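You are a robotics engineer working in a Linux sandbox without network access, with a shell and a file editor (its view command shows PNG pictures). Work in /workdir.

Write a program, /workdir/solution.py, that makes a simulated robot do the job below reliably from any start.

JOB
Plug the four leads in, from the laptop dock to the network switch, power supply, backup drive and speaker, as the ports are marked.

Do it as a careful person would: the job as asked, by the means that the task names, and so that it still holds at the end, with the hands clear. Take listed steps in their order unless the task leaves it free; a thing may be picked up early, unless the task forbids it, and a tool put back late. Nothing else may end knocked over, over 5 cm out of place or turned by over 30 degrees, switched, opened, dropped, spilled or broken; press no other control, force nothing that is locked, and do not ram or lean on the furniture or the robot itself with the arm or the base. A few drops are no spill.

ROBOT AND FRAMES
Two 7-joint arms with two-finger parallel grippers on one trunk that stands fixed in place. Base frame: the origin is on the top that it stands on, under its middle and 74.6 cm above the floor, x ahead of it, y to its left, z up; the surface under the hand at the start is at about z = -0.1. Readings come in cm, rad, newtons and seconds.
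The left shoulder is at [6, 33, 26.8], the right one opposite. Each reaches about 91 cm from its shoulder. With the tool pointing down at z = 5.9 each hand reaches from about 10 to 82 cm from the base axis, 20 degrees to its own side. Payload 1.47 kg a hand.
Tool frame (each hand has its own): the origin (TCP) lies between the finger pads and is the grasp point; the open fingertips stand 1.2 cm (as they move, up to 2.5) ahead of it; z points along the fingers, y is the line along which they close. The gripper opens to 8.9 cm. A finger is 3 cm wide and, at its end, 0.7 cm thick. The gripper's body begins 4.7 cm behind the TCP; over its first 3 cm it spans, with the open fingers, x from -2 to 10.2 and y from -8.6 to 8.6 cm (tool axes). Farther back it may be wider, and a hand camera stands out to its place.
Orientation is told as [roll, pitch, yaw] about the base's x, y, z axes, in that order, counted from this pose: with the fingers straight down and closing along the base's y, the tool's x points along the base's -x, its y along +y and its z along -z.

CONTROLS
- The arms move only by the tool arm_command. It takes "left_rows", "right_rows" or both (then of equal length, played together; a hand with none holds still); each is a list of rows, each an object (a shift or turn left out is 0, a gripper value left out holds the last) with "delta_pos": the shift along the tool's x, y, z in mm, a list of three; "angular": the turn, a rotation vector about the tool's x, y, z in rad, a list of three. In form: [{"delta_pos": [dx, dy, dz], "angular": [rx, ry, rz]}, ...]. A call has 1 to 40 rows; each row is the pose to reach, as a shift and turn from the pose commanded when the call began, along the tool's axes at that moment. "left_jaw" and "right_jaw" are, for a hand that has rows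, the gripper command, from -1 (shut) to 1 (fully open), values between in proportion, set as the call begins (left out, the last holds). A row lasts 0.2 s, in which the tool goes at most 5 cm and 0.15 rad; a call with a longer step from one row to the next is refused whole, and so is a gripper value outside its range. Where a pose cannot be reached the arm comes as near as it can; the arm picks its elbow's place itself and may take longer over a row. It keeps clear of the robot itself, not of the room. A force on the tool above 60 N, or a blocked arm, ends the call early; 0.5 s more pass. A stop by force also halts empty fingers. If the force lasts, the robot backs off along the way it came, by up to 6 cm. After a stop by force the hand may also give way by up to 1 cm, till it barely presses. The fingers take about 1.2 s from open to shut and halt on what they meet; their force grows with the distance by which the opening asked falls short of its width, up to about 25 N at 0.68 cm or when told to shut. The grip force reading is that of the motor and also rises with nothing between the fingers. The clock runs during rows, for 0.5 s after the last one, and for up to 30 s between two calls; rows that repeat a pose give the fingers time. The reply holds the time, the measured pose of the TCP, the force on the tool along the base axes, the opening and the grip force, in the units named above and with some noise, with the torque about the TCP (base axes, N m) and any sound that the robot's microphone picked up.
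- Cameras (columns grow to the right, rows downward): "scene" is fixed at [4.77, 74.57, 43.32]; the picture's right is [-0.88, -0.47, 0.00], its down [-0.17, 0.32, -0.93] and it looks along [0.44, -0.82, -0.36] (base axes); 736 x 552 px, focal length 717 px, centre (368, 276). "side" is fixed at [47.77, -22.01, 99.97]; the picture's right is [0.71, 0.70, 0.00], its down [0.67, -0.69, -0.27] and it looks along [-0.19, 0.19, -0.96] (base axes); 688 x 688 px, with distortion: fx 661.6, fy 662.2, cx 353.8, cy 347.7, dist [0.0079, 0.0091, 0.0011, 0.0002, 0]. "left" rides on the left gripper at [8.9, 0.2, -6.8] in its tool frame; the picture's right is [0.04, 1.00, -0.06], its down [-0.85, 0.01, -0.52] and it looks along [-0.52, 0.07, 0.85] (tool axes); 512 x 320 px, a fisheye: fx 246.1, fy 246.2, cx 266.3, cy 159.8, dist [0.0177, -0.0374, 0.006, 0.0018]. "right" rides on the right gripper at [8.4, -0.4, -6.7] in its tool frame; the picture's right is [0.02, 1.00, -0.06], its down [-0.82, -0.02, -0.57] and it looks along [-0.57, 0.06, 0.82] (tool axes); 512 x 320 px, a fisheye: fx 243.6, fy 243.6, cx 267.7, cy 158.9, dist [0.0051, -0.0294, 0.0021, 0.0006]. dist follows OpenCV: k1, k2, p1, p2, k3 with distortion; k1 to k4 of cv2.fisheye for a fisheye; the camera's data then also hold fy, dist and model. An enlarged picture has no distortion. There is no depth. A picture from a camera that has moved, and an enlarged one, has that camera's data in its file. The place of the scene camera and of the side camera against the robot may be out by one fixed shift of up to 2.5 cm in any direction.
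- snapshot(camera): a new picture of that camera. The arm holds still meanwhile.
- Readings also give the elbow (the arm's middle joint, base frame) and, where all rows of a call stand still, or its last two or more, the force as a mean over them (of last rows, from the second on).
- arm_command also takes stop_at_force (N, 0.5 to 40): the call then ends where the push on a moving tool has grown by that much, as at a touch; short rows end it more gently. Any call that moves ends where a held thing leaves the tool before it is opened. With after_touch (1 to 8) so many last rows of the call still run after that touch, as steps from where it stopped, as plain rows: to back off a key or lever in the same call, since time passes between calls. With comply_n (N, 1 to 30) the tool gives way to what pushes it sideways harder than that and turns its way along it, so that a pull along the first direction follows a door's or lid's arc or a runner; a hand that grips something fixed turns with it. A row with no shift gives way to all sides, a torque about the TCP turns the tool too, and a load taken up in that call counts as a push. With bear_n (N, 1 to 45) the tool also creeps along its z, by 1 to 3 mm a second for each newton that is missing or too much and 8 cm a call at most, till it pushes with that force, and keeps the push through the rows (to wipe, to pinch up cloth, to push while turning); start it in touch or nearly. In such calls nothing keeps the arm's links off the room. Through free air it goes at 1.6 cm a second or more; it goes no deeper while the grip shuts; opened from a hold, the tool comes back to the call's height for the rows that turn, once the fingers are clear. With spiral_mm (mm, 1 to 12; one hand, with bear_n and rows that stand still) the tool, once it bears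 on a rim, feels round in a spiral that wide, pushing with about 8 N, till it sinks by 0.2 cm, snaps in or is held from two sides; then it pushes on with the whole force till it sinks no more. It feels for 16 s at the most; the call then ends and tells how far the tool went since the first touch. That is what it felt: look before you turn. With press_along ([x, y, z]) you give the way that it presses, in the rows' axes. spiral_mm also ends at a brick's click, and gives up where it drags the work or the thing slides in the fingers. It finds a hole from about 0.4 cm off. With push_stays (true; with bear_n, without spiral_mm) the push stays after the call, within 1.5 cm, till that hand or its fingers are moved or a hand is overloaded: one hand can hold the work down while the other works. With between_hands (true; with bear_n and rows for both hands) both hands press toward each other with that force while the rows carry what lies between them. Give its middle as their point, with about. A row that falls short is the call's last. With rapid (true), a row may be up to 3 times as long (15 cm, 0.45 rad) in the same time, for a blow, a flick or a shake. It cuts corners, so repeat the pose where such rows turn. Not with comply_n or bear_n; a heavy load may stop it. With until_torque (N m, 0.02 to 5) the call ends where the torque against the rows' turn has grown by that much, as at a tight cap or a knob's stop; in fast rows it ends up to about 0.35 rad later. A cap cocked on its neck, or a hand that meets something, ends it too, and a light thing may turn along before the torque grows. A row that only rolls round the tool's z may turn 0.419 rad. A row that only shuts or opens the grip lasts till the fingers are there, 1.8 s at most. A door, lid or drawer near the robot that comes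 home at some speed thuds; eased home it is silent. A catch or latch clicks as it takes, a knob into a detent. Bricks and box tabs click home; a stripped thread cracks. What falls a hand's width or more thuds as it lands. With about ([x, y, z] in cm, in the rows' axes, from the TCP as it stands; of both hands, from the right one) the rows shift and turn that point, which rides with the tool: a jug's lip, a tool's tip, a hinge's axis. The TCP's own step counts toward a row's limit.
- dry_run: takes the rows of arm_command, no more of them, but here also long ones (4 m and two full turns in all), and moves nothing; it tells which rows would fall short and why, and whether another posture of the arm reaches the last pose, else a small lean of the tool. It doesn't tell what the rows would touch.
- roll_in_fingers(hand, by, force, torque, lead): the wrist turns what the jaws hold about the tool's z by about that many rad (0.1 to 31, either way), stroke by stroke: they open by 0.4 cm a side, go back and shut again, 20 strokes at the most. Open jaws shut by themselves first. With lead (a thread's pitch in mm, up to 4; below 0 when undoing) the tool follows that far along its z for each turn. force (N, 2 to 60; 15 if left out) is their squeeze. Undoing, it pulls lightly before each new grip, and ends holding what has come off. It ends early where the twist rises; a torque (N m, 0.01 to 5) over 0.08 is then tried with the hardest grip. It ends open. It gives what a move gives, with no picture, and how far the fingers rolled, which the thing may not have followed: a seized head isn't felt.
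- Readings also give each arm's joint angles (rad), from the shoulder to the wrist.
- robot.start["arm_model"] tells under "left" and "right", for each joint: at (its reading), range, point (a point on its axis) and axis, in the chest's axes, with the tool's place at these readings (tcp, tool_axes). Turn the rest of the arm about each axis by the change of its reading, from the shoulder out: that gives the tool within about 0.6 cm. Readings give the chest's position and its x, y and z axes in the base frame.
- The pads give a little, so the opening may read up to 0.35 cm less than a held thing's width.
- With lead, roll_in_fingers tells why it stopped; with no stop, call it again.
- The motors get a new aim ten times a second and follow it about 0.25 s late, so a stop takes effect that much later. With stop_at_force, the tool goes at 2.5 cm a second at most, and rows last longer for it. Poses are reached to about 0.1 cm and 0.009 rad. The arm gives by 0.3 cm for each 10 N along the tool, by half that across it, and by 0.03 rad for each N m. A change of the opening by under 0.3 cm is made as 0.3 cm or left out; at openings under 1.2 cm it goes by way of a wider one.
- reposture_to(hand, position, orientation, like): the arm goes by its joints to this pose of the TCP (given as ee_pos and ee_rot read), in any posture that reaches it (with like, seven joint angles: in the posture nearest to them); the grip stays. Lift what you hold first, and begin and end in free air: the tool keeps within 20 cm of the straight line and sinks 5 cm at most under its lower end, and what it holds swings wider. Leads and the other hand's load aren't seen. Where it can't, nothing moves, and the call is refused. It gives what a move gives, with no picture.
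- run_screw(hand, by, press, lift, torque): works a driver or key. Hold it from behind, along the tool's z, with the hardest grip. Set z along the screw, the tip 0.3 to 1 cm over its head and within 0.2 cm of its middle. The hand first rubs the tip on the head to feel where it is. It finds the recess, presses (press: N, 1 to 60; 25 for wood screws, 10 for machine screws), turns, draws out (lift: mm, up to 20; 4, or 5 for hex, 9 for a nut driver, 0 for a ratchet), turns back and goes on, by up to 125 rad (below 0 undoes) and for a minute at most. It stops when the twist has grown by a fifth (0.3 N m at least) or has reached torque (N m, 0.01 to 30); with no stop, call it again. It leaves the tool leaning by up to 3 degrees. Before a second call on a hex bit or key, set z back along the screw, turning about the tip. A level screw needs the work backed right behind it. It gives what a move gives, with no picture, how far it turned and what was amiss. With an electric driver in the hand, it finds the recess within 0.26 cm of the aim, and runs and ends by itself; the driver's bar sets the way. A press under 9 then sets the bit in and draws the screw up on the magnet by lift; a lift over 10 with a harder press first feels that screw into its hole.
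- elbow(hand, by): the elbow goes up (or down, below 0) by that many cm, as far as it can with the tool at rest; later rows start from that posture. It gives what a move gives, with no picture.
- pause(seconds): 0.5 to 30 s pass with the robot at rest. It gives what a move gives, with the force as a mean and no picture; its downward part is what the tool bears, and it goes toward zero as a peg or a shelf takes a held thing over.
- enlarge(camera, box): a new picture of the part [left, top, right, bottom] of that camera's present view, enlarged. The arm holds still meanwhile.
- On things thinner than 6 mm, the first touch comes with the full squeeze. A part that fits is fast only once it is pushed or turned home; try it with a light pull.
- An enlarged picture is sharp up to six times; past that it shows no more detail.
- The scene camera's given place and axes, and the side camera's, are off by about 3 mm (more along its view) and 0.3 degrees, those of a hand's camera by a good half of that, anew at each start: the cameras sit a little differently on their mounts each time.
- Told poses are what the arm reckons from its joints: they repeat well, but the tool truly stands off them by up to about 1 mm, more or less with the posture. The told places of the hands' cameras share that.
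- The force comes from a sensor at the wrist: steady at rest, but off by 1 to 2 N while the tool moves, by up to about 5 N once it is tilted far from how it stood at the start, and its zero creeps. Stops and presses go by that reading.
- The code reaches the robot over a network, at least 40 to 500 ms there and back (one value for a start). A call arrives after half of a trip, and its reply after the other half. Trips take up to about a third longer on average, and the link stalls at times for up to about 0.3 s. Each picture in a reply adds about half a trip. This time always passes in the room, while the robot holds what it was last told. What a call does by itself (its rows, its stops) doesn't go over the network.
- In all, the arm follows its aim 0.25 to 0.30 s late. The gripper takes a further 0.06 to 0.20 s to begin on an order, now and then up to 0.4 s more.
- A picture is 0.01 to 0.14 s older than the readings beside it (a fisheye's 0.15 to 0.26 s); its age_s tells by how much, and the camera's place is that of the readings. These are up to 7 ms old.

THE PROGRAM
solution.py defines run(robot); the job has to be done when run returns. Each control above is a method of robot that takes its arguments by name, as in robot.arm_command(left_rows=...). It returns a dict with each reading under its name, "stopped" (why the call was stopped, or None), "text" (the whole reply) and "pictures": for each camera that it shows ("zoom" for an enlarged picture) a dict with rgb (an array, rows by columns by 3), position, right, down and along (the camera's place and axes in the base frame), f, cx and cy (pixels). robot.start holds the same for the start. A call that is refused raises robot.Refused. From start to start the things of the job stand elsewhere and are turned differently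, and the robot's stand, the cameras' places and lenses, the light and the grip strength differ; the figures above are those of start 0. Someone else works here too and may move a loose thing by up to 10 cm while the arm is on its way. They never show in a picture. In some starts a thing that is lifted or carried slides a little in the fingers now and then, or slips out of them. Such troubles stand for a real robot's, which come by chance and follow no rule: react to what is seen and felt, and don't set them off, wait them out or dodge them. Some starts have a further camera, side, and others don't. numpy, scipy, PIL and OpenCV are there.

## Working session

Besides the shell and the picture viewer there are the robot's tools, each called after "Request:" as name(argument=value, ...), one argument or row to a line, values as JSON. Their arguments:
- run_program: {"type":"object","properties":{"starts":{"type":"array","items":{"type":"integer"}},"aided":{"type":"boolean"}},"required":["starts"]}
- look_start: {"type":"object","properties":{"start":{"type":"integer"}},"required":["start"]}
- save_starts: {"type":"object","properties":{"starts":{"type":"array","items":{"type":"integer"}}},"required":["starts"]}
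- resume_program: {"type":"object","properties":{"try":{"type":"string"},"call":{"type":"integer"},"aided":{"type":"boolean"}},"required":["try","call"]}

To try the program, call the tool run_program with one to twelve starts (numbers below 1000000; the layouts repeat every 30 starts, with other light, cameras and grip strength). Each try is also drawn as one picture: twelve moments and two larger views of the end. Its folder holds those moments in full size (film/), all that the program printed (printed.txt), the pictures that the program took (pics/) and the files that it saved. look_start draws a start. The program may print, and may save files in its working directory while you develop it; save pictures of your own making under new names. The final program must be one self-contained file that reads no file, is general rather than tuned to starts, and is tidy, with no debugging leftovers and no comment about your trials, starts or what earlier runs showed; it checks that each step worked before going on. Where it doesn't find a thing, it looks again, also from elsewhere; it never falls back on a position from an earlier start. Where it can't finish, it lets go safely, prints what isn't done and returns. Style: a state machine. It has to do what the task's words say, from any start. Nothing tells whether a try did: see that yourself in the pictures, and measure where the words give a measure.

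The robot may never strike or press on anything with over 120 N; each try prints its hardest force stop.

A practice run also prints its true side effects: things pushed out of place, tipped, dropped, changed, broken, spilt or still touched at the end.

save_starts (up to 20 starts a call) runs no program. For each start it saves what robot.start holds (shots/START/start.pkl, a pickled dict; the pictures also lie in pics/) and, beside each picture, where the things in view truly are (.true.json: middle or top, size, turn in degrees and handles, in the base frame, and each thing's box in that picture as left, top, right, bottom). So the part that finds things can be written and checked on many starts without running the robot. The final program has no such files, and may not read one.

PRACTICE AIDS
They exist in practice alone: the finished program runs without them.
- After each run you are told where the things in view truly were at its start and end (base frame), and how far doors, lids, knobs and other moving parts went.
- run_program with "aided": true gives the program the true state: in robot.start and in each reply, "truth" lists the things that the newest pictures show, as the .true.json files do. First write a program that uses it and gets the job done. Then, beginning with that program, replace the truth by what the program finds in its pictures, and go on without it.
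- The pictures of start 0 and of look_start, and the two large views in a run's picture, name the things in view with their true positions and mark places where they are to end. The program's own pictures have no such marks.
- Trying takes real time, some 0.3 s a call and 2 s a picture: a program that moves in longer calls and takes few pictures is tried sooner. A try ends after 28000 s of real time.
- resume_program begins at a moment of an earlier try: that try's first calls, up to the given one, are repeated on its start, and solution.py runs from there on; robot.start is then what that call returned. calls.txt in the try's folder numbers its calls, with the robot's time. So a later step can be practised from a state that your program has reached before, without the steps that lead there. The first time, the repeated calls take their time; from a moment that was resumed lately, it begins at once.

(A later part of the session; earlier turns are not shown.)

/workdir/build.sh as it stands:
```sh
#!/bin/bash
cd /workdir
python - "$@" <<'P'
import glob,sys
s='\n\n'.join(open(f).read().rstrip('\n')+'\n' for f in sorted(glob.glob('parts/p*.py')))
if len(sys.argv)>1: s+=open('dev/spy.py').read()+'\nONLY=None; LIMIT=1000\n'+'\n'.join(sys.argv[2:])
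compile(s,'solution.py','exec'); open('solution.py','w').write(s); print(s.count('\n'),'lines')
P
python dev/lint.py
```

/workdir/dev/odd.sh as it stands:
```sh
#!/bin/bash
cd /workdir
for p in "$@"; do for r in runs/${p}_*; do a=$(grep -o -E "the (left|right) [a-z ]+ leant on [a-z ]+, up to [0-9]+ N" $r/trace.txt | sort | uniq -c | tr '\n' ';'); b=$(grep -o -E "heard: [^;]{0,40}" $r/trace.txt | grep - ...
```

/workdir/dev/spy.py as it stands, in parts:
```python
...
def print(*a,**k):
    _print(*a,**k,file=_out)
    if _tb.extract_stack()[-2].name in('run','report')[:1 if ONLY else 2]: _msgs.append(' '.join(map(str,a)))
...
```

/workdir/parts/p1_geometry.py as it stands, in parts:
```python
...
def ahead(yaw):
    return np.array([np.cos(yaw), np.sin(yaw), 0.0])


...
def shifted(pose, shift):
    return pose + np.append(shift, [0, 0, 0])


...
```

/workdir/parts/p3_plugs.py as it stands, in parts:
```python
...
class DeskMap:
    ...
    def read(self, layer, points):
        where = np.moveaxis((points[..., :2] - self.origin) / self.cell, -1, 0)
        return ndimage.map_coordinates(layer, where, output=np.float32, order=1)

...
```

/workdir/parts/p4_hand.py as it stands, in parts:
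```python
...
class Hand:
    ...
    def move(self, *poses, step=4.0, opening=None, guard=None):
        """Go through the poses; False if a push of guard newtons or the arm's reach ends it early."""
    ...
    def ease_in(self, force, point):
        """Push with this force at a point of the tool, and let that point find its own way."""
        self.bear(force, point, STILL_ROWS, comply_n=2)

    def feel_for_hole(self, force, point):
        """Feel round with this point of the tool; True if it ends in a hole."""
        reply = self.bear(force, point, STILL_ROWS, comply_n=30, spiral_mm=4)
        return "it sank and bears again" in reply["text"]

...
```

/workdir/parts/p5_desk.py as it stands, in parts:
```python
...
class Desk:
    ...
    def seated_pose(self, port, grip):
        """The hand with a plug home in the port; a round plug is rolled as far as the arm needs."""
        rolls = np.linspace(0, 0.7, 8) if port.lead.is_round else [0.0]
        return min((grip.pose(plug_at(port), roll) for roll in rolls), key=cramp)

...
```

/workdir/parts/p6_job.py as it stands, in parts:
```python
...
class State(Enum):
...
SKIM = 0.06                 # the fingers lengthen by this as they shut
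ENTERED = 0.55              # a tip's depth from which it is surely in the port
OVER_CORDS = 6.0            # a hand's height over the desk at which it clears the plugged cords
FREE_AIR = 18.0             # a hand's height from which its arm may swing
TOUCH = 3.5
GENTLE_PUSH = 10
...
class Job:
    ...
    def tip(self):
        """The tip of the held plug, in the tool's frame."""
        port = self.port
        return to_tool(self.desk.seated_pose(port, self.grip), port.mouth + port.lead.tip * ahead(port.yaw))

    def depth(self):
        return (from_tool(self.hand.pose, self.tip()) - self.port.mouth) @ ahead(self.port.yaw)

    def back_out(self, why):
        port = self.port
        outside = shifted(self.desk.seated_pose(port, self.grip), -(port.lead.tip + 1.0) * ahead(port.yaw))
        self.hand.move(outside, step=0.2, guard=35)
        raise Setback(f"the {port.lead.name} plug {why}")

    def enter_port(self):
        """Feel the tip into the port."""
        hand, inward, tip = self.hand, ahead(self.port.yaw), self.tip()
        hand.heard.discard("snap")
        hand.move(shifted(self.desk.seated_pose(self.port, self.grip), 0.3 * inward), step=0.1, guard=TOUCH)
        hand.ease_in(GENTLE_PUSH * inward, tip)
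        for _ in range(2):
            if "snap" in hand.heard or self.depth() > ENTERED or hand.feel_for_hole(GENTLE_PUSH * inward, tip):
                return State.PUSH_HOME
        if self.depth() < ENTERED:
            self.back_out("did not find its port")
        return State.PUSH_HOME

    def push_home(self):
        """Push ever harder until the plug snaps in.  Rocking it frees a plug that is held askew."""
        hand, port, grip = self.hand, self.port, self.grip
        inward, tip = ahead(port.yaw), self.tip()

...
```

```bash
cd /workdir && cat dev/p.sh dev/s.sh; grep -n "==" runs/060_start262/trace.txt | grep -n -E "enter_port|push_home|regrip" | head -40
```

```text
#!/bin/bash
# p.sh run from to
sed -E 's/hardest press of base, trunk or arm so far: ([0-9]+) N//; s/stops so far: [0-9]+, the hardest at [0-9]+ N//; s/stopped in row ([0-9]+) \((left|right) hand\): /STOP\1 /; s/the force on the tool changed by as much.*/touch/; s/; the commanded pose.*//; s/.stop_at_force.: /g/; s/the (left|right) tool went since the first touch/went/; s/ +/ /g; s/\{\}//' /workdir/runs/${1/_/_start}/trace.txt | sed -n "${2:-1},${3:-\$}p"
#!/bin/bash
/workdir/dev/p.sh $1 | grep -n -E "^==|^[a-z_]+:|pic \|.*\| |seat|hold len|clutter|pop|SHORT|limit|leant" | grep -v -E "take_stock|recover|check_below|== carry|== enter_port|== push_home|gauge_port|== check_seat" | sed -E 's/ call ([0-9]+) t [0-9]+ pic / c\1 p/' | cut -c1-${2:-130}
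14:88:== enter_port call 81 t 134 pic 31 network network switch
15:91:== push_home call 83 t 140 pic 31 network network switch
24:167:== enter_port call 147 t 267 pic 49 network laptop dock
25:170:== push_home call 149 t 272 pic 49 network laptop dock
34:211:== enter_port call 179 t 329 pic 57 sound laptop dock
35:214:== push_home call 181 t 335 pic 57 sound laptop dock
44:248:== enter_port call 204 t 379 pic 63 sound speaker
45:251:== push_home call 206 t 385 pic 63 sound speaker
47:258:== regrip call 211 t 393 pic 64 sound speaker
48:263:== enter_port call 216 t 404 pic 64 sound speaker
49:266:== push_home call 218 t 407 pic 64 sound speaker
61:332:== enter_port call 271 t 526 pic 82 power laptop dock
62:336:== push_home call 274 t 544 pic 82 power laptop dock
64:351:== regrip call 287 t 572 pic 83 power laptop dock
90:475:== enter_port call 383 t 754 pic 117 power laptop dock
91:479:== push_home call 386 t 767 pic 117 power laptop dock
118:617:== enter_port call 492 t 972 pic 139 power power supply
119:621:== push_home call 495 t 984 pic 139 power power supply
128:657:== enter_port call 521 t 1037 pic 145 drive laptop dock
129:661:== push_home call 524 t 1050 pic 145 drive laptop dock
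138:693:== enter_port call 546 t 1095 pic 150 drive backup drive
139:697:== push_home call 549 t 1108 pic 150 drive backup drive
```

```bash
cd /workdir && cat > dev/offs.py <<'E'
import re,sys,glob,numpy as np
rows=[]
for p in sys.argv[1:]:
  for f in sorted(glob.glob(f'runs/{p}_*/trace.txt')):
    L=open(f).read().split('\n'); st='';last=None
    for i,l in enumerate(L):
        if l.startswith('== push_home'):
            m=re.search(r'\[([^\]]*)\] \[([^\]]*)\]',L[i-1])
            if not m: continue
            pos=np.array(m[1].split(),float); rot=np.array(m[2].split(),float)
            j=i+1; snap='snap' in ' '.join(L[i-4:i])
            while j<len(L) and not L[j].startswith('=='):
                snap|='snap' in L[j]; j+=1
            rows.append((f[5:-10],l.split(' pic ')[1],pos,rot,snap,'g4' in L[i-1]))
print(len(rows))
for r in sorted(rows,key=lambda r:-np.hypot(*r[2][1:]))[:25]: print(*r)
print('nosnap')
for r in rows:
    if not r[4]: print(*r)
E
python dev/offs.py 055 056 059 060 | cut -c1-170 | head -80
```

```text
319
060_start262 82 power laptop dock [-0.19 -0.05 -0.7 ] [ 0.   -0.01  0.01] False True
056_start262 101 drive backup drive [-0.24 -0.19 -0.24] [0.02 0.01 0.03] True True
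059_start274 80 drive backup drive [-0.35 -0.08  0.29] [ 0.01  0.03 -0.04] True True
059_start294 134 drive backup drive [-0.28 -0.21 -0.18] [0.02 0.   0.03] True True
059_start267 50 power laptop dock [-0.42  0.24  0.09] [-0.07  0.01  0.22] True True
059_start273 46 sound speaker [-0.68 -0.24  0.08] [ 0.   -0.09  0.17] False True
060_start295 85 drive backup drive [-0.49 -0.24  0.06] [0.02 0.   0.27] True True
056_start261 31 drive backup drive [-0.31 -0.2  -0.13] [ 0.02  0.   -0.02] True True
060_start262 150 drive backup drive [-0.31 -0.22 -0.08] [0.03 0.01 0.04] True True
055_start253 101 power laptop dock [-0.26  0.23  0.03] [-0.07 -0.   -0.14] True True
055_start249 99 power laptop dock [-0.28  0.21  0.07] [-0.05 -0.   -0.1 ] True True
059_start270 79 drive backup drive [-0.29 -0.06 -0.2 ] [0.02 0.   0.23] True True
059_start273 72 drive backup drive [-0.5  -0.17 -0.12] [0.02 0.   0.19] True True
056_start257 83 power power supply [-0.36 -0.12  0.16] [ 0.02  0.01 -0.06] True True
059_start271 69 drive backup drive [-0.34 -0.19 -0.04] [ 0.02 -0.    0.03] True True
059_start266 50 power laptop dock [-0.33  0.07  0.18] [-0.01  0.02  0.08] True True
059_start273 47 sound speaker [-0.63 -0.01 -0.19] [ 0.   -0.24  0.17] True False
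059_start271 51 power laptop dock [-0.28 -0.1   0.16] [0.02 0.01 0.03] True True
060_start262 145 drive laptop dock [-0.24 -0.14 -0.12] [0.03 0.   0.02] True True
056_start264 120 drive backup drive [-0.43 -0.16 -0.09] [0.01 0.01 0.03] True True
059_start271 42 sound speaker [-0.53  0.03 -0.18] [ 0.   -0.24  0.01] True False
056_start258 44 sound speaker [-0.67 -0.02 -0.18] [-0.01 -0.24 -0.07] True False
059_start268 20 network laptop dock [-0.39  0.01  0.18] [-0.    0.01 -0.16] True False
060_start329 91 drive laptop dock [-0.39 -0.18 -0.01] [ 0.02 -0.01 -0.22] True True
059_start273 54 power laptop dock [-0.4  -0.1   0.14] [0.01 0.02 0.18] True True
nosnap
055_start245 46 sound speaker [-0.46  0.06 -0.12] [ 0.   -0.06  0.02] False False
055_start247 78 sound speaker [-0.36  0.02 -0.08] [ 0.   -0.06  0.11] False False
055_start248 58 sound speaker [-0.29  0.01 -0.06] [-0.   -0.06 -0.05] False False
055_start249 63 sound speaker [-0.52 -0.01 -0.07] [ 0.   -0.07 -0.09] False False
055_start250 43 sound speaker [-0.28 -0.01 -0.11] [-0.09 -0.06 -0.25] False False
055_start253 82 sound speaker [-0.59 -0.01 -0.08] [-0.   -0.07 -0.12] False False
055_start254 96 sound speaker [-0.37  0.06 -0.01] [ 0.   -0.06 -0.08] False False
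056_start257 66 sound speaker [-0.39 -0.   -0.01] [-0.   -0.06 -0.07] False False
056_start258 43 sound speaker [-0.48 -0.02 -0.1 ] [ 0.   -0.06 -0.08] False False
056_start259 57 sound speaker [-0.43 -0.02 -0.04] [ 0.   -0.06  0.03] False False
056_start260 48 sound speaker [-0.46  0.02 -0.05] [-0.   -0.07  0.17] False False
056_start261 73 sound speaker [-0.34 -0.01 -0.09] [ 0.   -0.06 -0.02] False False
056_start262 57 sound speaker [-0.49  0.04 -0.1 ] [ 0.   -0.05  0.01] False False
056_start263 43 sound speaker [-0.5   0.03 -0.06] [-0.   -0.06  0.06] False False
056_start264 35 sound speaker [-0.43 -0.02 -0.08] [ 0.   -0.06  0.01] False False
059_start266 43 sound speaker [-0.48  0.03 -0.12] [ 0.   -0.06  0.09] False False
059_start267 43 sound speaker [-0.48 -0.   -0.1 ] [ 0.   -0.06  0.26] False False
059_start268 48 sound speaker [-0.37 -0.02 -0.01] [ 0.   -0.05 -0.15] False False
059_start270 50 sound speaker [-0.56 -0.02 -0.13] [-0.   -0.07  0.23] False False
059_start271 41 sound speaker [-0.39  0.06 -0.11] [ 0.   -0.06  0.01] False False
059_start272 38 sound speaker [-0.46 -0.03 -0.07] [ 0.   -0.06 -0.03] False False
059_start273 46 sound speaker [-0.68 -0.24  0.08] [ 0.   -0.09  0.17] False True
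059_start274 51 sound speaker [-0.49  0.04 -0.1 ] [-0.   -0.06 -0.06] False False
059_start294 35 sound speaker [-0.36  0.04 -0.  ] [ 0.   -0.06  0.02] False False
060_start262 63 sound speaker [-0.37  0.01 -0.08] [-0.01 -0.06  0.02] False False
060_start262 82 power laptop dock [-0.19 -0.05 -0.7 ] [ 0.   -0.01  0.01] False True
060_start292 75 sound speaker [-0.43  0.06 -0.12] [ 0.   -0.05  0.01] False False
060_start295 49 sound speaker [-0.49  0.01 -0.08] [ 0.   -0.06  0.24] False False
060_start299 32 sound speaker [-0.49 -0.01 -0.07] [ 0.01 -0.05 -0.23] False False
060_start322 74 sound speaker [-0.37  0.03 -0.05] [-0.   -0.06  0.01] False False
060_start329 32 sound speaker [-0.51 -0.03 -0.1 ] [ 0.   -0.05 -0.24] False False
```

```bash
cd /workdir && cp -r parts old/parts_060 && python - <<'E'
f='parts/p6_job.py'
s=open(f).read()
def rep(a,b):
    global s
    assert s.count(a)==1,a
    s=s.replace(a,b)
rep('''ENTERED = 0.55              # a tip's depth from which it is surely in the port
''','''ENTERED = 0.55              # a tip's depth from which it is surely in the port
ASTRAY = 0.5                # a hand's distance from a port's axis at which its plug is surely not in it
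''')
rep('''        hand, inward, tip = self.hand, ahead(self.port.yaw), self.tip()
        hand.heard.discard("snap")
        hand.move(shifted(self.desk.seated_pose(self.port, self.grip), 0.3 * inward), step=0.1, guard=TOUCH)
        hand.ease_in(GENTLE_PUSH * inward, tip)
        for _ in range(2):
            if "snap" in hand.heard or self.depth() > ENTERED or hand.feel_for_hole(GENTLE_PUSH * inward, tip):
                return State.PUSH_HOME
        if self.depth() < ENTERED:
            self.back_out("did not find its port")
        return State.PUSH_HOME
''','''        hand, inward, tip = self.hand, ahead(self.port.yaw), self.tip()
        seated = self.desk.seated_pose(self.port, self.grip)

        def has_entered():
            return "snap" in hand.heard or self.depth() > ENTERED

        hand.heard.discard("snap")
        hand.move(shifted(seated, 0.3 * inward), step=0.1, guard=TOUCH)
        hand.ease_in(GENTLE_PUSH * inward, tip)
        if not (any(has_entered() or hand.feel_for_hole(GENTLE_PUSH * inward, tip) for _ in range(2)) or has_entered()):
            self.back_out("did not find its port")
        if "snap" not in hand.heard and np.linalg.norm(np.cross((hand.pose - seated)[:3], inward)) > ASTRAY:
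            self.back_out("slid off its port")
        return State.PUSH_HOME
''')
open(f,'w').write(s)
E
./build.sh dev "LIMIT=2400"; dev/p.sh 060_262 325 356 | cut -c1-220
```

```text
1647 lines
unused: []
long lines: 0
 267 l [39.24 13.71 2.36] [-0.01 0. 0.65] [-0.1 0.1 0.5] 2.26 g3.5 E34 J2.1,-0.8 STOP11 touch
 268 l [39.22 13.7 2.4 ] [-0.01 0. 0.65] [-0.4 0.4 -0.4] 2.26 E34 J2.1,-0.8
 269 l [39.22 13.71 2.44] [-0.01 0. 0.65] [0. 0.1 0. ] 1.15 E34 J2.1,-0.8
 touch [-0.09 -0.09 -0.07 -0.09 -0.08 -0.07 -0.06]
== carry call 269 t 517 pic 82 power laptop dock
 270 l [-1.72 -0.06 -0.01] [ 0.01 -0. 0.01] [-0.1 0.1 -0.3] 1.15 g8 E30 J1.6,-1.3
 271 l [-1.61 0.04 -0. ] [ 0.01 -0. 0.01] [-0.2 0.1 -0.3] 1.15 E30 J1.6,-1.3
== enter_port call 271 t 526 pic 82 power laptop dock
 272 l [-0.46 -0.02 -0.08] [-0. 0. 0.01] [-0.39 0.51 -0.2 ] 1.15 g3.5 E30 J1.6,-1.3 STOP16 touch
 273 l [-0.44 -0.04 -0.05] [-0.01 0.01 0.01] [-10.4 0.36 -0.7 ] 1.15 b10.0 E30 J1.5,-1.3
 274 l [-0.19 -0.05 -0.7 ] [ 0. -0.01 0.01] [-0.9 -0.19 -0.2 ] 1.15 b10.0 g4 E30 J1.6,-1.3 went: [0.24, -0.02, -0.64] STOP7 it sank and bears again, or is held from two sides
== push_home call 274 t 544 pic 82 power laptop dock
 275 l [-0.16 -0.06 -0.69] [0.01 0.01 0.01] [-18.72 5.68 4. ] 1.15 b18.0 E30 J1.5,-1.3
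 276 l [ 0.07 -0.07 -0.8 ] [0.01 0.01 0.01] [-24.53 5.17 1.7 ] 1.15 b26.0 E30 J1.5,-1.4
 277 l [ 0.13 -0.06 -0.81] [0.01 0.01 0.01] [-19.87 2.2 -0.3 ] 1.15 b18.0 ROCK E30 J1.5,-1.4
 278 l [ 0.55 -0.06 -0.88] [0. 0.01 0.01] [-33.82 5.71 0.9 ] 1.15 b34.0 E30 J1.5,-1.4
 279 l [ 0.57 -0.06 -0.92] [0. 0. 0.01] [-25.77 2.19 -1.6 ] 1.15 b26.0 ROCK E30 J1.5,-1.4
 280 l [ 0.58 -0.06 -0.92] [0. 0. 0.01] [-43.21 6.35 1.3 ] 1.15 b42.0 E30 J1.5,-1.4
 281 l [ 0.57 -0.05 -0.93] [0.01 0. 0. ] [-33.98 1.31 -2.5 ] 1.15 b34.0 ROCK E30 J1.5,-1.4
 282 l [ 0.55 -0.05 -0.94] [ 0.01 -0. 0. ] [-1.3 0.22 -0.4 ] 1.15 g3.5 E30 J1.5,-1.4 STOP4 touch
 283 l [ 0.55 -0.05 -0.94] [ 0.01 -0. 0. ] [-0.4 0.01 -0.2 ] 2.33 E30 J1.5,-1.4
 284 l [ 0.6 -0.04 5.12] [ 0.01 -0. 0. ] [-0.2 0. -0.1] 2.33 g10 E30 J1.5,-1.5
== check_seat call 284 t 569 pic 82 power laptop dock
 285 l [48.95 6.22 11.35] [-0. -0. 0.01] [-0.1 0. -0.2] 8.84 E30 J1.4,-1.7 left SHORT: row 2 (row 2: joint 1, 6 at its end; short by 0.6 cm and 0.0 rad)
 286 l [49.29 6.47 11.7 ] [-0. -0.01 0.01] [-0.1 0.1 0. ] 8.84 E30 J1.4,-1.7 left SHORT: row 2 (row 2: joint 1, 6 at its end; short by 2.9 cm and 0.017 rad)
 seat power 0.84
== regrip call 287 t 572 pic 83 power laptop dock
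 289 l [43.14 5.99 7.34] [ 0. -0.13 0.02] [0. 0.3 0. ] 2.15 E32 J1.9,-1.3
 290 l [43.16 5.98 7.36] [ 0. -0.13 0.02] [ 0. 0.4 -0.1] 2.15 E32 J1.9,-1.3
 291 l [43.13 5.86 4.38] [ 0. -0.13 0.02] [-0.1 0.4 0.2] 2.15 g7.0 E32 J1.9,-1.3
 292 l [43.14 5.86 4.38] [ 0. -0.13 0.02] [ 0.1 0.3 -0.1] 0.0 E32 J1.9,-1.3
regrip: the fingers shut to 0.0 cm
```

```bash
cd /workdir && python - <<'E'
f='parts/p6_job.py'
s=open(f).read()
def rep(a,b):
    global s
    assert s.count(a)==1,a
    s=s.replace(a,b)
rep('''        seated = self.desk.seated_pose(self.port, self.grip)

        def has_entered():
            return "snap" in hand.heard or self.depth() > ENTERED

        hand.heard''','''        seated = self.desk.seated_pose(self.port, self.grip)
        hand.heard''')
rep('''        if not (any(has_entered() or hand.feel_for_hole(GENTLE_PUSH * inward, tip) for _ in range(2)) or has_entered()):
''','''        sank = any(self.has_entered() or hand.feel_for_hole(GENTLE_PUSH * inward, tip) for _ in range(2))
        if not sank and not self.has_entered():
''')
rep('''    def back_out(self, why):''','''    def has_entered(self):
        return "snap" in self.hand.heard or self.depth() > ENTERED

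    def back_out(self, why):''')
open(f,'w').write(s)
E
./build.sh dev "LIMIT=2400"
```

```text
1647 lines
unused: []
long lines: 0
```

Request:
run_program(
  starts=[330,331],
)

```text
start 330: the program ran to its end; ended at 648 s after 300 calls; force stops 0; side effects: none; picture: runs/061_start330/film.png
truly, at the start (base frame, cm): network lead middle [21.2, 10.5, 0.1]; network plug middle [36.7, -0.7, 0.5], turned -101.0 degrees; network plug middle [30.3, 26.1, 0.5], turned -94.0 degrees; power lead middle [31.8, 7.1, 0.1]; power plug middle [36.8, 5.3, 0.5], turned -30.0 degrees; power plug middle [39.8, 14.4, 0.5], turned -65.0 degrees; drive lead middle [39.8, -15.7, 0.1]; drive plug middle [48.6, -11.9, 0.4], turned -109.0 degrees; drive plug middle [44.2, -17.6, 0.4], turned -44.0 degrees; sound lead middle [33.9, -28.4, 0.1]; sound plug middle [32.0, -7.1, 0.5], turned -36.0 degrees; sound plug middle [49.1, -29.4, 0.5], turned -17.0 degrees
truly, at the end (base frame, cm): network lead middle [32.3, 13.9, 0.8]; network plug middle [46.9, 3.2, 2.9], turned -77.0 degrees; network plug middle [39.8, 33.7, 2.8], turned -77.0 degrees; power lead middle [36.9, 12.3, 1.8]; power plug middle [45.6, 7.4, 2.9], turned -78.0 degrees; power plug middle [42.8, 19.5, 2.9], turned -78.0 degrees; drive lead middle [43.0, -13.3, 1.7]; drive plug middle [48.6, -5.4, 2.8], turned -77.0 degrees; drive plug middle [51.4, -17.5, 2.8], turned -77.0 degrees; sound lead middle [39.5, -19.2, 0.8]; sound plug middle [47.9, -1.1, 2.8], turned -77.0 degrees; sound plug middle [55.0, -31.6, 2.8], turned -76.0 degrees
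.n.n.s.sRs.p.pF.d.d
END t 648 cpu 43; WANT 46.7,3.1 39.7,33.8 45.6,7.5 42.8,19.6 48.5,-5.5 51.3,-17.5 47.9,-1.1 54.9,-31.6 z3.0 x1

start 331: the program ran to its end; ended at 653 s after 286 calls; force stops 0; side effects: none; picture: runs/061_start331/film.png
truly, at the start (base frame, cm): network lead middle [26.6, 10.0, 0.2]; network plug middle [41.8, 2.2, 0.6], turned -70.0 degrees; network plug middle [35.5, 27.1, 0.6], turned -53.0 degrees; power lead middle [30.0, 14.2, 0.2]; power plug middle [29.8, 6.7, 0.6], turned -114.0 degrees; power plug middle [42.4, 16.1, 0.6], turned -101.0 degrees; drive lead middle [27.8, -18.3, 0.2]; drive plug middle [36.4, -15.3, 0.5], turned -134.0 degrees; drive plug middle [30.4, -24.8, 0.5], turned -54.0 degrees; sound lead middle [29.2, -20.0, 0.2]; sound plug middle [40.6, -7.7, 0.6], turned -141.0 degrees; sound plug middle [41.9, -35.1, 0.6], turned -97.0 degrees
truly, at the end (base frame, cm): network lead middle [33.3, 13.7, 0.9]; network plug middle [45.5, -1.9, 3.0], turned -89.0 degrees; network plug middle [45.1, 29.4, 3.0], turned -89.0 degrees; power lead middle [37.8, 8.4, 1.8]; power plug middle [45.1, 2.5, 2.9], turned -89.0 degrees; power plug middle [45.0, 14.9, 2.9], turned -89.0 degrees; drive lead middle [38.1, -16.3, 1.4]; drive plug middle [45.3, -10.7, 2.9], turned -90.0 degrees; drive plug middle [45.4, -23.1, 2.9], turned -88.0 degrees; sound lead middle [33.3, -22.5, 0.9]; sound plug middle [45.6, -6.3, 3.0], turned -89.0 degrees; sound plug middle [45.9, -37.6, 2.9], turned -90.0 degrees
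.n.n.s.sRs.p.p.d.d
END t 653 cpu 43; WANT 45.3,-1.9 44.8,29.4 45.0,2.5 44.8,14.9 45.1,-10.7 45.3,-23.1 45.4,-6.3 45.8,-37.5 z3.0 x1
```

Request:
run_program(
  starts=[332,333,334,335,336,337,338,339,340,341],
)

```text
start 332: the program ran to its end; ended at 1290 s after 504 calls; force stops 0; side effects: none; picture: runs/062_start332/film.png
truly, at the start (base frame, cm): network lead middle [30.0, 16.3, 0.0]; network plug middle [42.0, 0.2, 0.4], turned -92.0 degrees; network plug middle [43.2, 31.5, 0.4], turned -92.0 degrees; power lead middle [26.0, 10.3, 0.2]; power plug middle [33.1, 6.3, 0.3], turned -109.0 degrees; power plug middle [34.4, 13.4, 0.3], turned -67.0 degrees; drive lead middle [36.0, -15.0, 0.0]; drive plug middle [41.2, -14.4, 0.2], turned -139.0 degrees; drive plug middle [43.5, -21.1, 0.2], turned -93.0 degrees; sound lead middle [32.8, -15.1, 0.0]; sound plug middle [45.1, 3.8, 0.3], turned -91.0 degrees; sound plug middle [43.0, -29.9, 0.3], turned -47.0 degrees
truly, at the end (base frame, cm): network lead middle [34.2, 15.4, 0.8]; network plug middle [46.4, -0.1, 2.7], turned -92.0 degrees; network plug middle [47.1, 31.2, 2.7], turned -91.0 degrees; power lead middle [39.0, 10.4, 1.3]; power plug middle [46.2, 4.3, 2.7], turned -92.0 degrees; power plug middle [46.5, 16.7, 2.8], turned -90.0 degrees; drive lead middle [38.6, -14.5, 1.7]; drive plug middle [45.9, -8.9, 2.7], turned -92.0 degrees; drive plug middle [45.6, -21.3, 2.7], turned -91.0 degrees; sound lead middle [33.1, -20.8, 0.8]; sound plug middle [46.3, -4.5, 2.7], turned -91.0 degrees; sound plug middle [45.6, -35.8, 2.7], turned -91.0 degrees
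.sF.s.s.s.s.s.s.sRs.n.nF.p.p.dF.d
enter_port: the sound plug did not find its port x6; END t 1290 cpu 76; WANT 46.2,-0.1 46.9,31.2 46.0,4.3 46.3,16.7 45.7,-8.9 45.4,-21.3 46.2,-4.6 45.5,-35.8 z2.8 x1

start 333: the program ran to its end; ended at 674 s after 324 calls; force stops 0; side effects: none; picture: runs/062_start333/film.png
truly, at the start (base frame, cm): network lead middle [24.6, 16.5, -0.2]; network plug middle [39.1, 3.6, 0.2], turned -59.0 degrees; network plug middle [33.5, 29.2, 0.2], turned -117.0 degrees; power lead middle [27.6, 7.4, 0.0]; power plug middle [36.9, -1.0, 0.2], turned -115.0 degrees; power plug middle [31.0, 13.6, 0.2], turned -83.0 degrees; drive lead middle [32.8, -21.1, -0.2]; drive plug middle [33.7, -13.1, 0.1], turned -77.0 degrees; drive plug middle [44.1, -26.6, 0.1], turned -109.0 degrees; sound lead middle [32.3, -30.2, -0.2]; sound plug middle [26.5, -8.4, 0.2], turned -36.0 degrees; sound plug middle [48.8, -31.6, 0.2], turned 3.0 degrees
truly, at the end (base frame, cm): network lead middle [28.7, 16.4, 0.6]; network plug middle [43.9, 2.5, 2.6], turned -80.0 degrees; network plug middle [38.7, 33.3, 2.6], turned -80.0 degrees; power lead middle [35.0, 12.7, 1.8]; power plug middle [42.9, 6.7, 2.6], turned -79.0 degrees; power plug middle [40.8, 19.0, 2.6], turned -80.0 degrees; drive lead middle [39.3, -14.0, 1.4]; drive plug middle [45.1, -6.2, 2.6], turned -81.0 degrees; drive plug middle [47.2, -18.5, 2.6], turned -80.0 degrees; sound lead middle [34.8, -19.3, 0.6]; sound plug middle [44.7, -1.9, 2.6], turned -80.0 degrees; sound plug middle [50.0, -32.7, 2.6], turned -80.0 degrees
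.n.nF.sRs.s.p.p.d.d
END t 674 cpu 49; WANT 43.8,2.4 38.5,33.3 42.8,6.7 40.7,19.0 45.1,-6.3 47.2,-18.6 44.7,-1.9 50.0,-32.8 z2.6 x1

start 334: the program ran to its end; ended at 709 s after 362 calls; force stops 0; side effects: none; picture: runs/062_start334/film.png
truly, at the start (base frame, cm): network lead middle [27.6, 16.9, -0.4]; network plug middle [42.3, 5.0, 0.0], turned -67.0 degrees; network plug middle [34.6, 35.1, 0.0], turned -109.0 degrees; power lead middle [32.2, 23.1, -0.3]; power plug middle [33.3, 12.0, 0.0], turned -153.0 degrees; power plug middle [40.3, 23.2, 0.0], turned -154.0 degrees; drive lead middle [36.8, -13.6, -0.4]; drive plug middle [41.8, -10.2, -0.1], turned -167.0 degrees; drive plug middle [41.1, -25.2, -0.1], turned -136.0 degrees; sound lead middle [17.0, -10.1, -0.3]; sound plug middle [31.2, 5.3, 0.0], turned -107.0 degrees; sound plug middle [27.2, -26.1, 0.0], turned -107.0 degrees
truly, at the end (base frame, cm): network lead middle [33.7, 17.3, 0.3]; network plug middle [45.3, 2.8, 2.4], turned -93.0 degrees; network plug middle [47.0, 34.0, 2.4], turned -93.0 degrees; power lead middle [38.2, 13.3, 1.1]; power plug middle [45.2, 7.2, 2.4], turned -93.0 degrees; power plug middle [45.9, 19.6, 2.4], turned -94.0 degrees; drive lead middle [36.9, -11.7, 0.9]; drive plug middle [44.3, -5.9, 2.4], turned -93.0 degrees; drive plug middle [43.7, -18.4, 2.3], turned -93.0 degrees; sound lead middle [31.7, -16.8, 0.2]; sound plug middle [45.0, -1.6, 2.4], turned -93.0 degrees; sound plug middle [43.3, -32.8, 2.4], turned -93.0 degrees
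.n.nFF.s.sRs.p.pF.d.d
END t 709 cpu 52; WANT 45.0,2.8 46.9,34.1 45.1,7.2 45.8,19.7 44.3,-6.0 43.6,-18.3 44.9,-1.6 43.1,-32.9 z2.5 x1

start 335: the program ran to its end; ended at 674 s after 317 calls; force stops 0; side effects: none; picture: runs/062_start335/film.png
truly, at the start (base frame, cm): network lead middle [24.3, 24.5, -0.5]; network plug middle [37.4, 9.8, -0.1], turned -95.0 degrees; network plug middle [36.4, 40.7, -0.1], turned -102.0 degrees; power lead middle [35.2, 23.0, -0.5]; power plug middle [39.1, 17.6, -0.1], turned -100.0 degrees; power plug middle [45.6, 29.0, -0.1], turned -71.0 degrees; drive lead middle [37.5, -10.7, -0.5]; drive plug middle [48.1, -9.6, -0.2], turned -89.0 degrees; drive plug middle [40.5, -17.8, -0.2], turned -116.0 degrees; sound lead middle [30.2, -14.5, -0.5]; sound plug middle [42.7, -0.7, -0.1], turned -82.0 degrees; sound plug middle [43.8, -21.9, -0.1], turned -83.0 degrees
truly, at the end (base frame, cm): network lead middle [33.6, 21.3, 0.3]; network plug middle [46.6, 6.4, 2.3], turned -89.0 degrees; network plug middle [46.0, 37.7, 2.3], turned -89.0 degrees; power lead middle [39.1, 16.0, 0.9]; power plug middle [46.2, 10.8, 2.3], turned -89.0 degrees; power plug middle [46.0, 23.2, 2.3], turned -88.0 degrees; drive lead middle [39.2, -9.1, 0.7]; drive plug middle [46.3, -2.5, 2.3], turned -84.0 degrees; drive plug middle [46.7, -14.8, 2.1], turned -88.0 degrees; sound lead middle [34.9, -14.2, 0.2]; sound plug middle [46.7, 2.0, 2.2], turned -89.0 degrees; sound plug middle [47.3, -29.3, 2.2], turned -89.0 degrees
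.n.n.s.sRs.pF.pF.d.d
END t 674 cpu 47; WANT 46.4,6.4 45.8,37.7 46.1,10.8 45.9,23.2 46.3,-2.4 46.6,-14.8 46.6,2.0 47.2,-29.3 z2.4 x1

start 336: the program ran to its end; ended at 800 s after 343 calls; force stops 0; side effects: none; picture: runs/062_start336/film.png
truly, at the start (base frame, cm): network lead middle [11.3, 8.6, -0.2]; network plug middle [27.8, 0.2, 0.3], turned -78.0 degrees; network plug middle [20.3, 25.8, 0.3], turned -63.0 degrees; power lead middle [33.4, 5.6, -0.1]; power plug middle [39.5, -1.2, 0.2], turned -93.0 degrees; power plug middle [41.3, 11.1, 0.2], turned -101.0 degrees; drive lead middle [26.2, -18.2, -0.2]; drive plug middle [30.5, -11.5, 0.1], turned -111.0 degrees; drive plug middle [34.1, -21.1, 0.1], turned -32.0 degrees; sound lead middle [25.0, -23.6, -0.2]; sound plug middle [32.9, -4.2, 0.2], turned -34.0 degrees; sound plug middle [40.0, -40.6, 0.2], turned -98.0 degrees
truly, at the end (base frame, cm): network lead middle [28.7, 15.1, 0.6]; network plug middle [40.9, -0.1, 2.6], turned -91.0 degrees; network plug middle [41.2, 31.2, 2.6], turned -91.0 degrees; power lead middle [33.7, 10.4, 1.7]; power plug middle [40.6, 4.3, 2.6], turned -90.0 degrees; power plug middle [40.8, 16.7, 2.6], turned -90.0 degrees; drive lead middle [33.1, -14.8, 1.0]; drive plug middle [40.5, -8.9, 2.6], turned -91.0 degrees; drive plug middle [40.3, -21.3, 2.6], turned -91.0 degrees; sound lead middle [28.4, -19.3, 0.5]; sound plug middle [40.9, -4.5, 2.6], turned -90.0 degrees; sound plug middle [40.6, -35.8, 2.6], turned -91.0 degrees
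.pF.p.n.n.sF.sRs.d.d
END t 800 cpu 52; WANT 40.7,-0.1 41.0,31.1 40.4,4.2 40.6,16.6 40.3,-8.9 40.2,-21.3 40.7,-4.5 40.4,-35.8 z2.7 x1

start 337: the program ran to its end; ended at 507 s after 289 calls; force stops 0; side effects: none; picture: runs/062_start337/film.png
truly, at the start (base frame, cm): network lead middle [27.6, 29.0, -0.5]; network plug middle [39.4, 10.8, -0.1], turned -127.0 degrees; network plug middle [40.6, 44.7, -0.2], turned -91.0 degrees; power lead middle [32.3, 16.7, -0.5]; power plug middle [40.2, 14.7, -0.2], turned -69.0 degrees; power plug middle [36.3, 25.7, -0.2], turned -59.0 degrees; drive lead middle [34.3, -11.3, -0.6]; drive plug middle [41.8, -7.9, -0.3], turned -100.0 degrees; drive plug middle [41.1, -19.0, -0.3], turned -113.0 degrees; sound lead middle [31.5, -8.8, -0.6]; sound plug middle [44.4, 0.3, -0.2], turned -166.0 degrees; sound plug middle [38.8, -27.6, -0.2], turned -97.0 degrees
truly, at the end (base frame, cm): network lead middle [32.3, 25.0, 0.2]; network plug middle [46.3, 10.9, 2.2], turned -84.0 degrees; network plug middle [42.7, 42.0, 2.2], turned -83.0 degrees; power lead middle [38.3, 20.2, 1.4]; power plug middle [45.5, 15.3, 2.2], turned -84.0 degrees; power plug middle [44.1, 27.6, 2.2], turned -83.0 degrees; drive lead middle [40.6, -4.5, 1.1]; drive plug middle [47.0, 2.2, 2.2], turned -83.0 degrees; drive plug middle [48.5, -10.2, 2.2], turned -83.0 degrees; sound lead middle [36.0, -10.4, 0.2]; sound plug middle [46.9, 6.6, 2.2], turned -83.0 degrees; sound plug middle [50.5, -24.5, 2.2], turned -83.0 degrees
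.n.nF.s.s.p.p.d.d
END t 507 cpu 42; WANT 46.1,10.8 42.6,42.0 45.4,15.2 44.0,27.5 46.8,2.1 48.3,-10.2 46.7,6.5 50.4,-24.5 z2.3 x1

start 338: the program ran to its end; ended at 712 s after 322 calls; force stops 0; side effects: none; picture: runs/062_start338/film.png
truly, at the start (base frame, cm): network lead middle [21.3, 22.7, -0.5]; network plug middle [29.8, 3.0, 0.0], turned -109.0 degrees; network plug middle [35.8, 32.3, 0.0], turned -105.0 degrees; power lead middle [26.8, 9.9, -0.4]; power plug middle [32.4, 11.7, -0.1], turned -8.0 degrees; power plug middle [30.7, 19.3, -0.1], turned -45.0 degrees; drive lead middle [27.4, -12.8, -0.5]; drive plug middle [36.2, -7.7, -0.2], turned -91.0 degrees; drive plug middle [33.6, -18.8, -0.2], turned -90.0 degrees; sound lead middle [23.0, -18.5, -0.5]; sound plug middle [34.6, -1.2, -0.1], turned -67.0 degrees; sound plug middle [37.5, -32.7, -0.1], turned -87.0 degrees
truly, at the end (base frame, cm): network lead middle [32.0, 20.3, 0.3]; network plug middle [43.6, 3.6, 2.3], turned -93.0 degrees; network plug middle [45.3, 34.9, 2.3], turned -93.0 degrees; power lead middle [36.6, 14.7, 0.8]; power plug middle [43.5, 8.0, 2.3], turned -92.0 degrees; power plug middle [44.2, 20.4, 2.3], turned -92.0 degrees; drive lead middle [35.1, -10.9, 1.2]; drive plug middle [42.8, -5.1, 2.3], turned -93.0 degrees; drive plug middle [42.1, -17.5, 2.3], turned -93.0 degrees; sound lead middle [29.8, -15.5, 0.3]; sound plug middle [43.4, -0.8, 2.3], turned -93.0 degrees; sound plug middle [41.7, -32.0, 2.3], turned -93.0 degrees
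.F.n.n.s.sRs.p.p.d.d
pick: the fingers came down on something; END t 712 cpu 50; WANT 43.3,3.7 45.1,34.9 43.3,8.1 44.1,20.4 42.7,-5.1 42.1,-17.5 43.3,-0.8 41.6,-32.0 z2.4 x1

start 339: the program ran to its end; ended at 722 s after 351 calls; force stops 0; side effects: none; picture: runs/062_start339/film.png
truly, at the start (base frame, cm): network lead middle [26.7, 29.9, -0.1]; network plug middle [25.4, 10.0, 0.3], turned -99.0 degrees; network plug middle [47.6, 40.5, 0.3], turned -80.0 degrees; power lead middle [37.9, 21.5, 0.0]; power plug middle [46.3, 16.0, 0.3], turned -88.0 degrees; power plug middle [43.9, 30.1, 0.3], turned -51.0 degrees; drive lead middle [30.8, -10.9, -0.1]; drive plug middle [36.8, -2.3, 0.2], turned -93.0 degrees; drive plug middle [38.0, -17.3, 0.2], turned -66.0 degrees; sound lead middle [26.3, -14.4, -0.1]; sound plug middle [39.9, 2.7, 0.3], turned -71.0 degrees; sound plug middle [35.8, -32.3, 0.3], turned -96.0 degrees
truly, at the end (base frame, cm): network lead middle [34.9, 23.5, 0.6]; network plug middle [45.1, 4.4, 2.7], turned -95.0 degrees; network plug middle [47.9, 35.5, 2.7], turned -95.0 degrees; power lead middle [38.6, 16.1, 1.5]; power plug middle [45.2, 8.8, 2.7], turned -95.0 degrees; power plug middle [46.3, 21.2, 2.7], turned -96.0 degrees; drive lead middle [36.2, -9.9, 1.2]; drive plug middle [44.0, -4.3, 2.7], turned -95.0 degrees; drive plug middle [42.9, -16.7, 2.7], turned -95.0 degrees; sound lead middle [31.4, -13.9, 0.6]; sound plug middle [44.7, 0.0, 2.7], turned -95.0 degrees; sound plug middle [42.0, -31.2, 2.7], turned -95.0 degrees
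F.n.s.sRs.nF.p.p.d.d
END t 722 cpu 61; WANT 45.0,4.3 47.8,35.5 45.1,8.7 46.2,21.1 43.9,-4.3 42.8,-16.7 44.7,0.0 41.9,-31.2 z2.8 x1

start 340: the program ran to its end; ended at 655 s after 298 calls; force stops 0; side effects: none; picture: runs/062_start340/film.png
truly, at the start (base frame, cm): network lead middle [29.9, 23.7, -0.6]; network plug middle [29.7, 9.4, -0.2], turned -87.0 degrees; network plug middle [49.1, 27.2, -0.2], turned -164.0 degrees; power lead middle [34.8, 20.1, -0.6]; power plug middle [38.3, 10.5, -0.3], turned -124.0 degrees; power plug middle [42.5, 20.0, -0.3], turned -144.0 degrees; drive lead middle [22.0, -17.7, -0.6]; drive plug middle [28.8, -7.0, -0.4], turned -51.0 degrees; drive plug middle [28.1, -25.4, -0.4], turned -87.0 degrees; sound lead middle [17.9, -16.0, -0.6]; sound plug middle [28.1, 2.6, -0.3], turned -91.0 degrees; sound plug middle [31.0, -35.2, -0.3], turned -131.0 degrees
truly, at the end (base frame, cm): network lead middle [34.1, 18.2, 0.1]; network plug middle [42.5, 0.4, 2.1], turned -105.0 degrees; network plug middle [50.5, 30.6, 2.2], turned -105.0 degrees; power lead middle [37.8, 12.6, 1.2]; power plug middle [43.4, 4.7, 2.1], turned -105.0 degrees; power plug middle [46.6, 16.7, 2.1], turned -105.0 degrees; drive lead middle [31.3, -12.0, 1.0]; drive plug middle [40.0, -8.1, 2.1], turned -105.0 degrees; drive plug middle [36.8, -20.0, 2.1], turned -105.0 degrees; sound lead middle [25.0, -17.0, 0.1]; sound plug middle [41.5, -3.9, 2.1], turned -105.0 degrees; sound plug middle [33.4, -34.1, 2.2], turned -105.0 degrees
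.nF.n.s.s.p.pF.d.d
END t 654 cpu 46; WANT 42.3,0.4 50.3,30.7 43.2,4.8 46.4,16.7 39.8,-8.0 36.7,-20.0 41.3,-3.9 33.3,-34.1 z2.2 x1

start 341: the program ran to its end; ended at 544 s after 298 calls; force stops 0; side effects: none; picture: runs/062_start341/film.png
truly, at the start (base frame, cm): network lead middle [25.4, 24.5, -0.5]; network plug middle [32.6, 3.4, -0.1], turned -141.0 degrees; network plug middle [36.3, 32.2, -0.1], turned -162.0 degrees; power lead middle [29.1, 15.5, -0.5]; power plug middle [33.9, 10.8, -0.2], turned -81.0 degrees; power plug middle [36.3, 13.5, -0.2], turned -151.0 degrees; drive lead middle [28.2, -11.2, -0.5]; drive plug middle [37.9, -7.8, -0.3], turned -92.0 degrees; drive plug middle [33.6, -16.9, -0.3], turned -91.0 degrees; sound lead middle [19.0, -18.0, -0.5]; sound plug middle [33.7, -5.7, -0.2], turned -88.0 degrees; sound plug middle [29.6, -37.8, -0.2], turned -125.0 degrees
truly, at the end (base frame, cm): network lead middle [35.5, 15.7, 0.2]; network plug middle [44.8, -0.3, 2.2], turned -100.0 degrees; network plug middle [50.4, 30.5, 2.2], turned -100.0 degrees; power lead middle [39.2, 11.6, 1.0]; power plug middle [45.3, 4.1, 2.2], turned -100.0 degrees; power plug middle [47.5, 16.3, 2.2], turned -101.0 degrees; drive lead middle [34.4, -13.7, 1.1]; drive plug middle [42.8, -8.9, 2.2], turned -99.0 degrees; drive plug middle [40.6, -21.1, 2.2], turned -100.0 degrees; sound lead middle [29.4, -16.2, 0.2]; sound plug middle [44.0, -4.6, 2.2], turned -100.0 degrees; sound plug middle [38.3, -35.4, 2.2], turned -100.0 degrees
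.n.nF.s.sRs.p.p.d.d
END t 544 cpu 44; WANT 44.6,-0.3 50.3,30.4 45.1,4.0 47.4,16.1 42.8,-8.9 40.6,-21.1 43.9,-4.6 38.3,-35.4 z2.3 x1
```

```bash
cd /workdir && dev/odd.sh 061 062; dev/p.sh 062_332 | grep -n -E "cam|desk|gauge |touch \[|== enter_port|== carry" | head -40 | cut -c1-200
```

```text
runs/062_start338 snaps 8 E-27        1 heard: snap stopped in row 7 (right hand): it s;
runs/062_start339 snaps 8 E-25        1 heard: snap stopped in row 7 (right hand): it s;
runs/062_start341 snaps 8 E-26        1 heard: snap stopped in row 7 (right hand): it s;
11: cam [array([ 0.36, 0.04, -0.28]), array([-0.24, 0.06, 0.48])]
18: desk -0.1601426845595264 -0.021305137109327087 [47.28 -2.43 -0.16] [[ -0.04 -0.07 0.05 0.12 -0.03 0.04 0.03 -0.02]
33: gauge ('network', array([0.08, 2.26, 2.98]), 0.96)
47: gauge ('sound', array([ 0.12, -2.15, 2.96]), 0.95)
63: touch [-0.16]
64:== carry call 56 t 100 pic 26 sound laptop dock
67:== enter_port call 58 t 109 pic 26 sound laptop dock
85: gauge ('sound', array([ 0.02, -33.42, 2.89]), 0.97)
115: gauge ('sound', array([ 0.02, -33.41, 2.9 ]), 0.97)
131: touch [-0.16 -0.14 -0.15]
132:== carry call 103 t 203 pic 38 sound speaker
135:== enter_port call 105 t 210 pic 38 sound speaker
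153: gauge ('sound', array([ 0.01, -33.4 , 2.91]), 0.97)
169: touch [-0.16 -0.14 -0.15 -0.16]
170:== carry call 128 t 291 pic 43 sound speaker
173:== enter_port call 130 t 298 pic 43 sound speaker
191: gauge ('sound', array([ 0.03, -33.41, 2.88]), 0.96)
207: touch [-0.16 -0.14 -0.15 -0.16 -0.16]
208:== carry call 153 t 380 pic 48 sound speaker
211:== enter_port call 155 t 387 pic 48 sound speaker
229: gauge ('sound', array([ 0.02, -33.42, 2.89]), 0.97)
245: touch [-0.16 -0.14 -0.15 -0.16 -0.16 -0.14]
246:== carry call 178 t 469 pic 53 sound speaker
249:== enter_port call 180 t 476 pic 53 sound speaker
267: gauge ('sound', array([ 0.03, -33.4 , 2.89]), 0.97)
283: touch [-0.16 -0.14 -0.15 -0.16 -0.16 -0.14 -0.14]
284:== carry call 203 t 558 pic 58 sound speaker
287:== enter_port call 205 t 565 pic 58 sound speaker
305: gauge ('sound', array([ 0.04, -33.41, 2.89]), 0.97)
321: touch [-0.16 -0.14 -0.15 -0.16 -0.16 -0.14 -0.14 -0.17]
322:== carry call 228 t 648 pic 63 sound speaker
325:== enter_port call 230 t 655 pic 63 sound speaker
343: gauge ('sound', array([ 0.04, -33.42, 2.91]), 0.97)
359: touch [-0.16 -0.14 -0.15 -0.16 -0.16 -0.14 -0.14 -0.17 -0.16]
360:== carry call 253 t 739 pic 68 sound speaker
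363:== enter_port call 255 t 746 pic 68 sound speaker
379:== enter_port call 268 t 776 pic 69 sound speaker
401: gauge ('network', array([0.05, 2.27, 2.97]), 0.96)
416: touch [-0.16 -0.14 -0.15 -0.16 -0.16 -0.14 -0.14 -0.17 -0.16 -0.17]
417:== carry call 296 t 836 pic 76 network laptop dock
```

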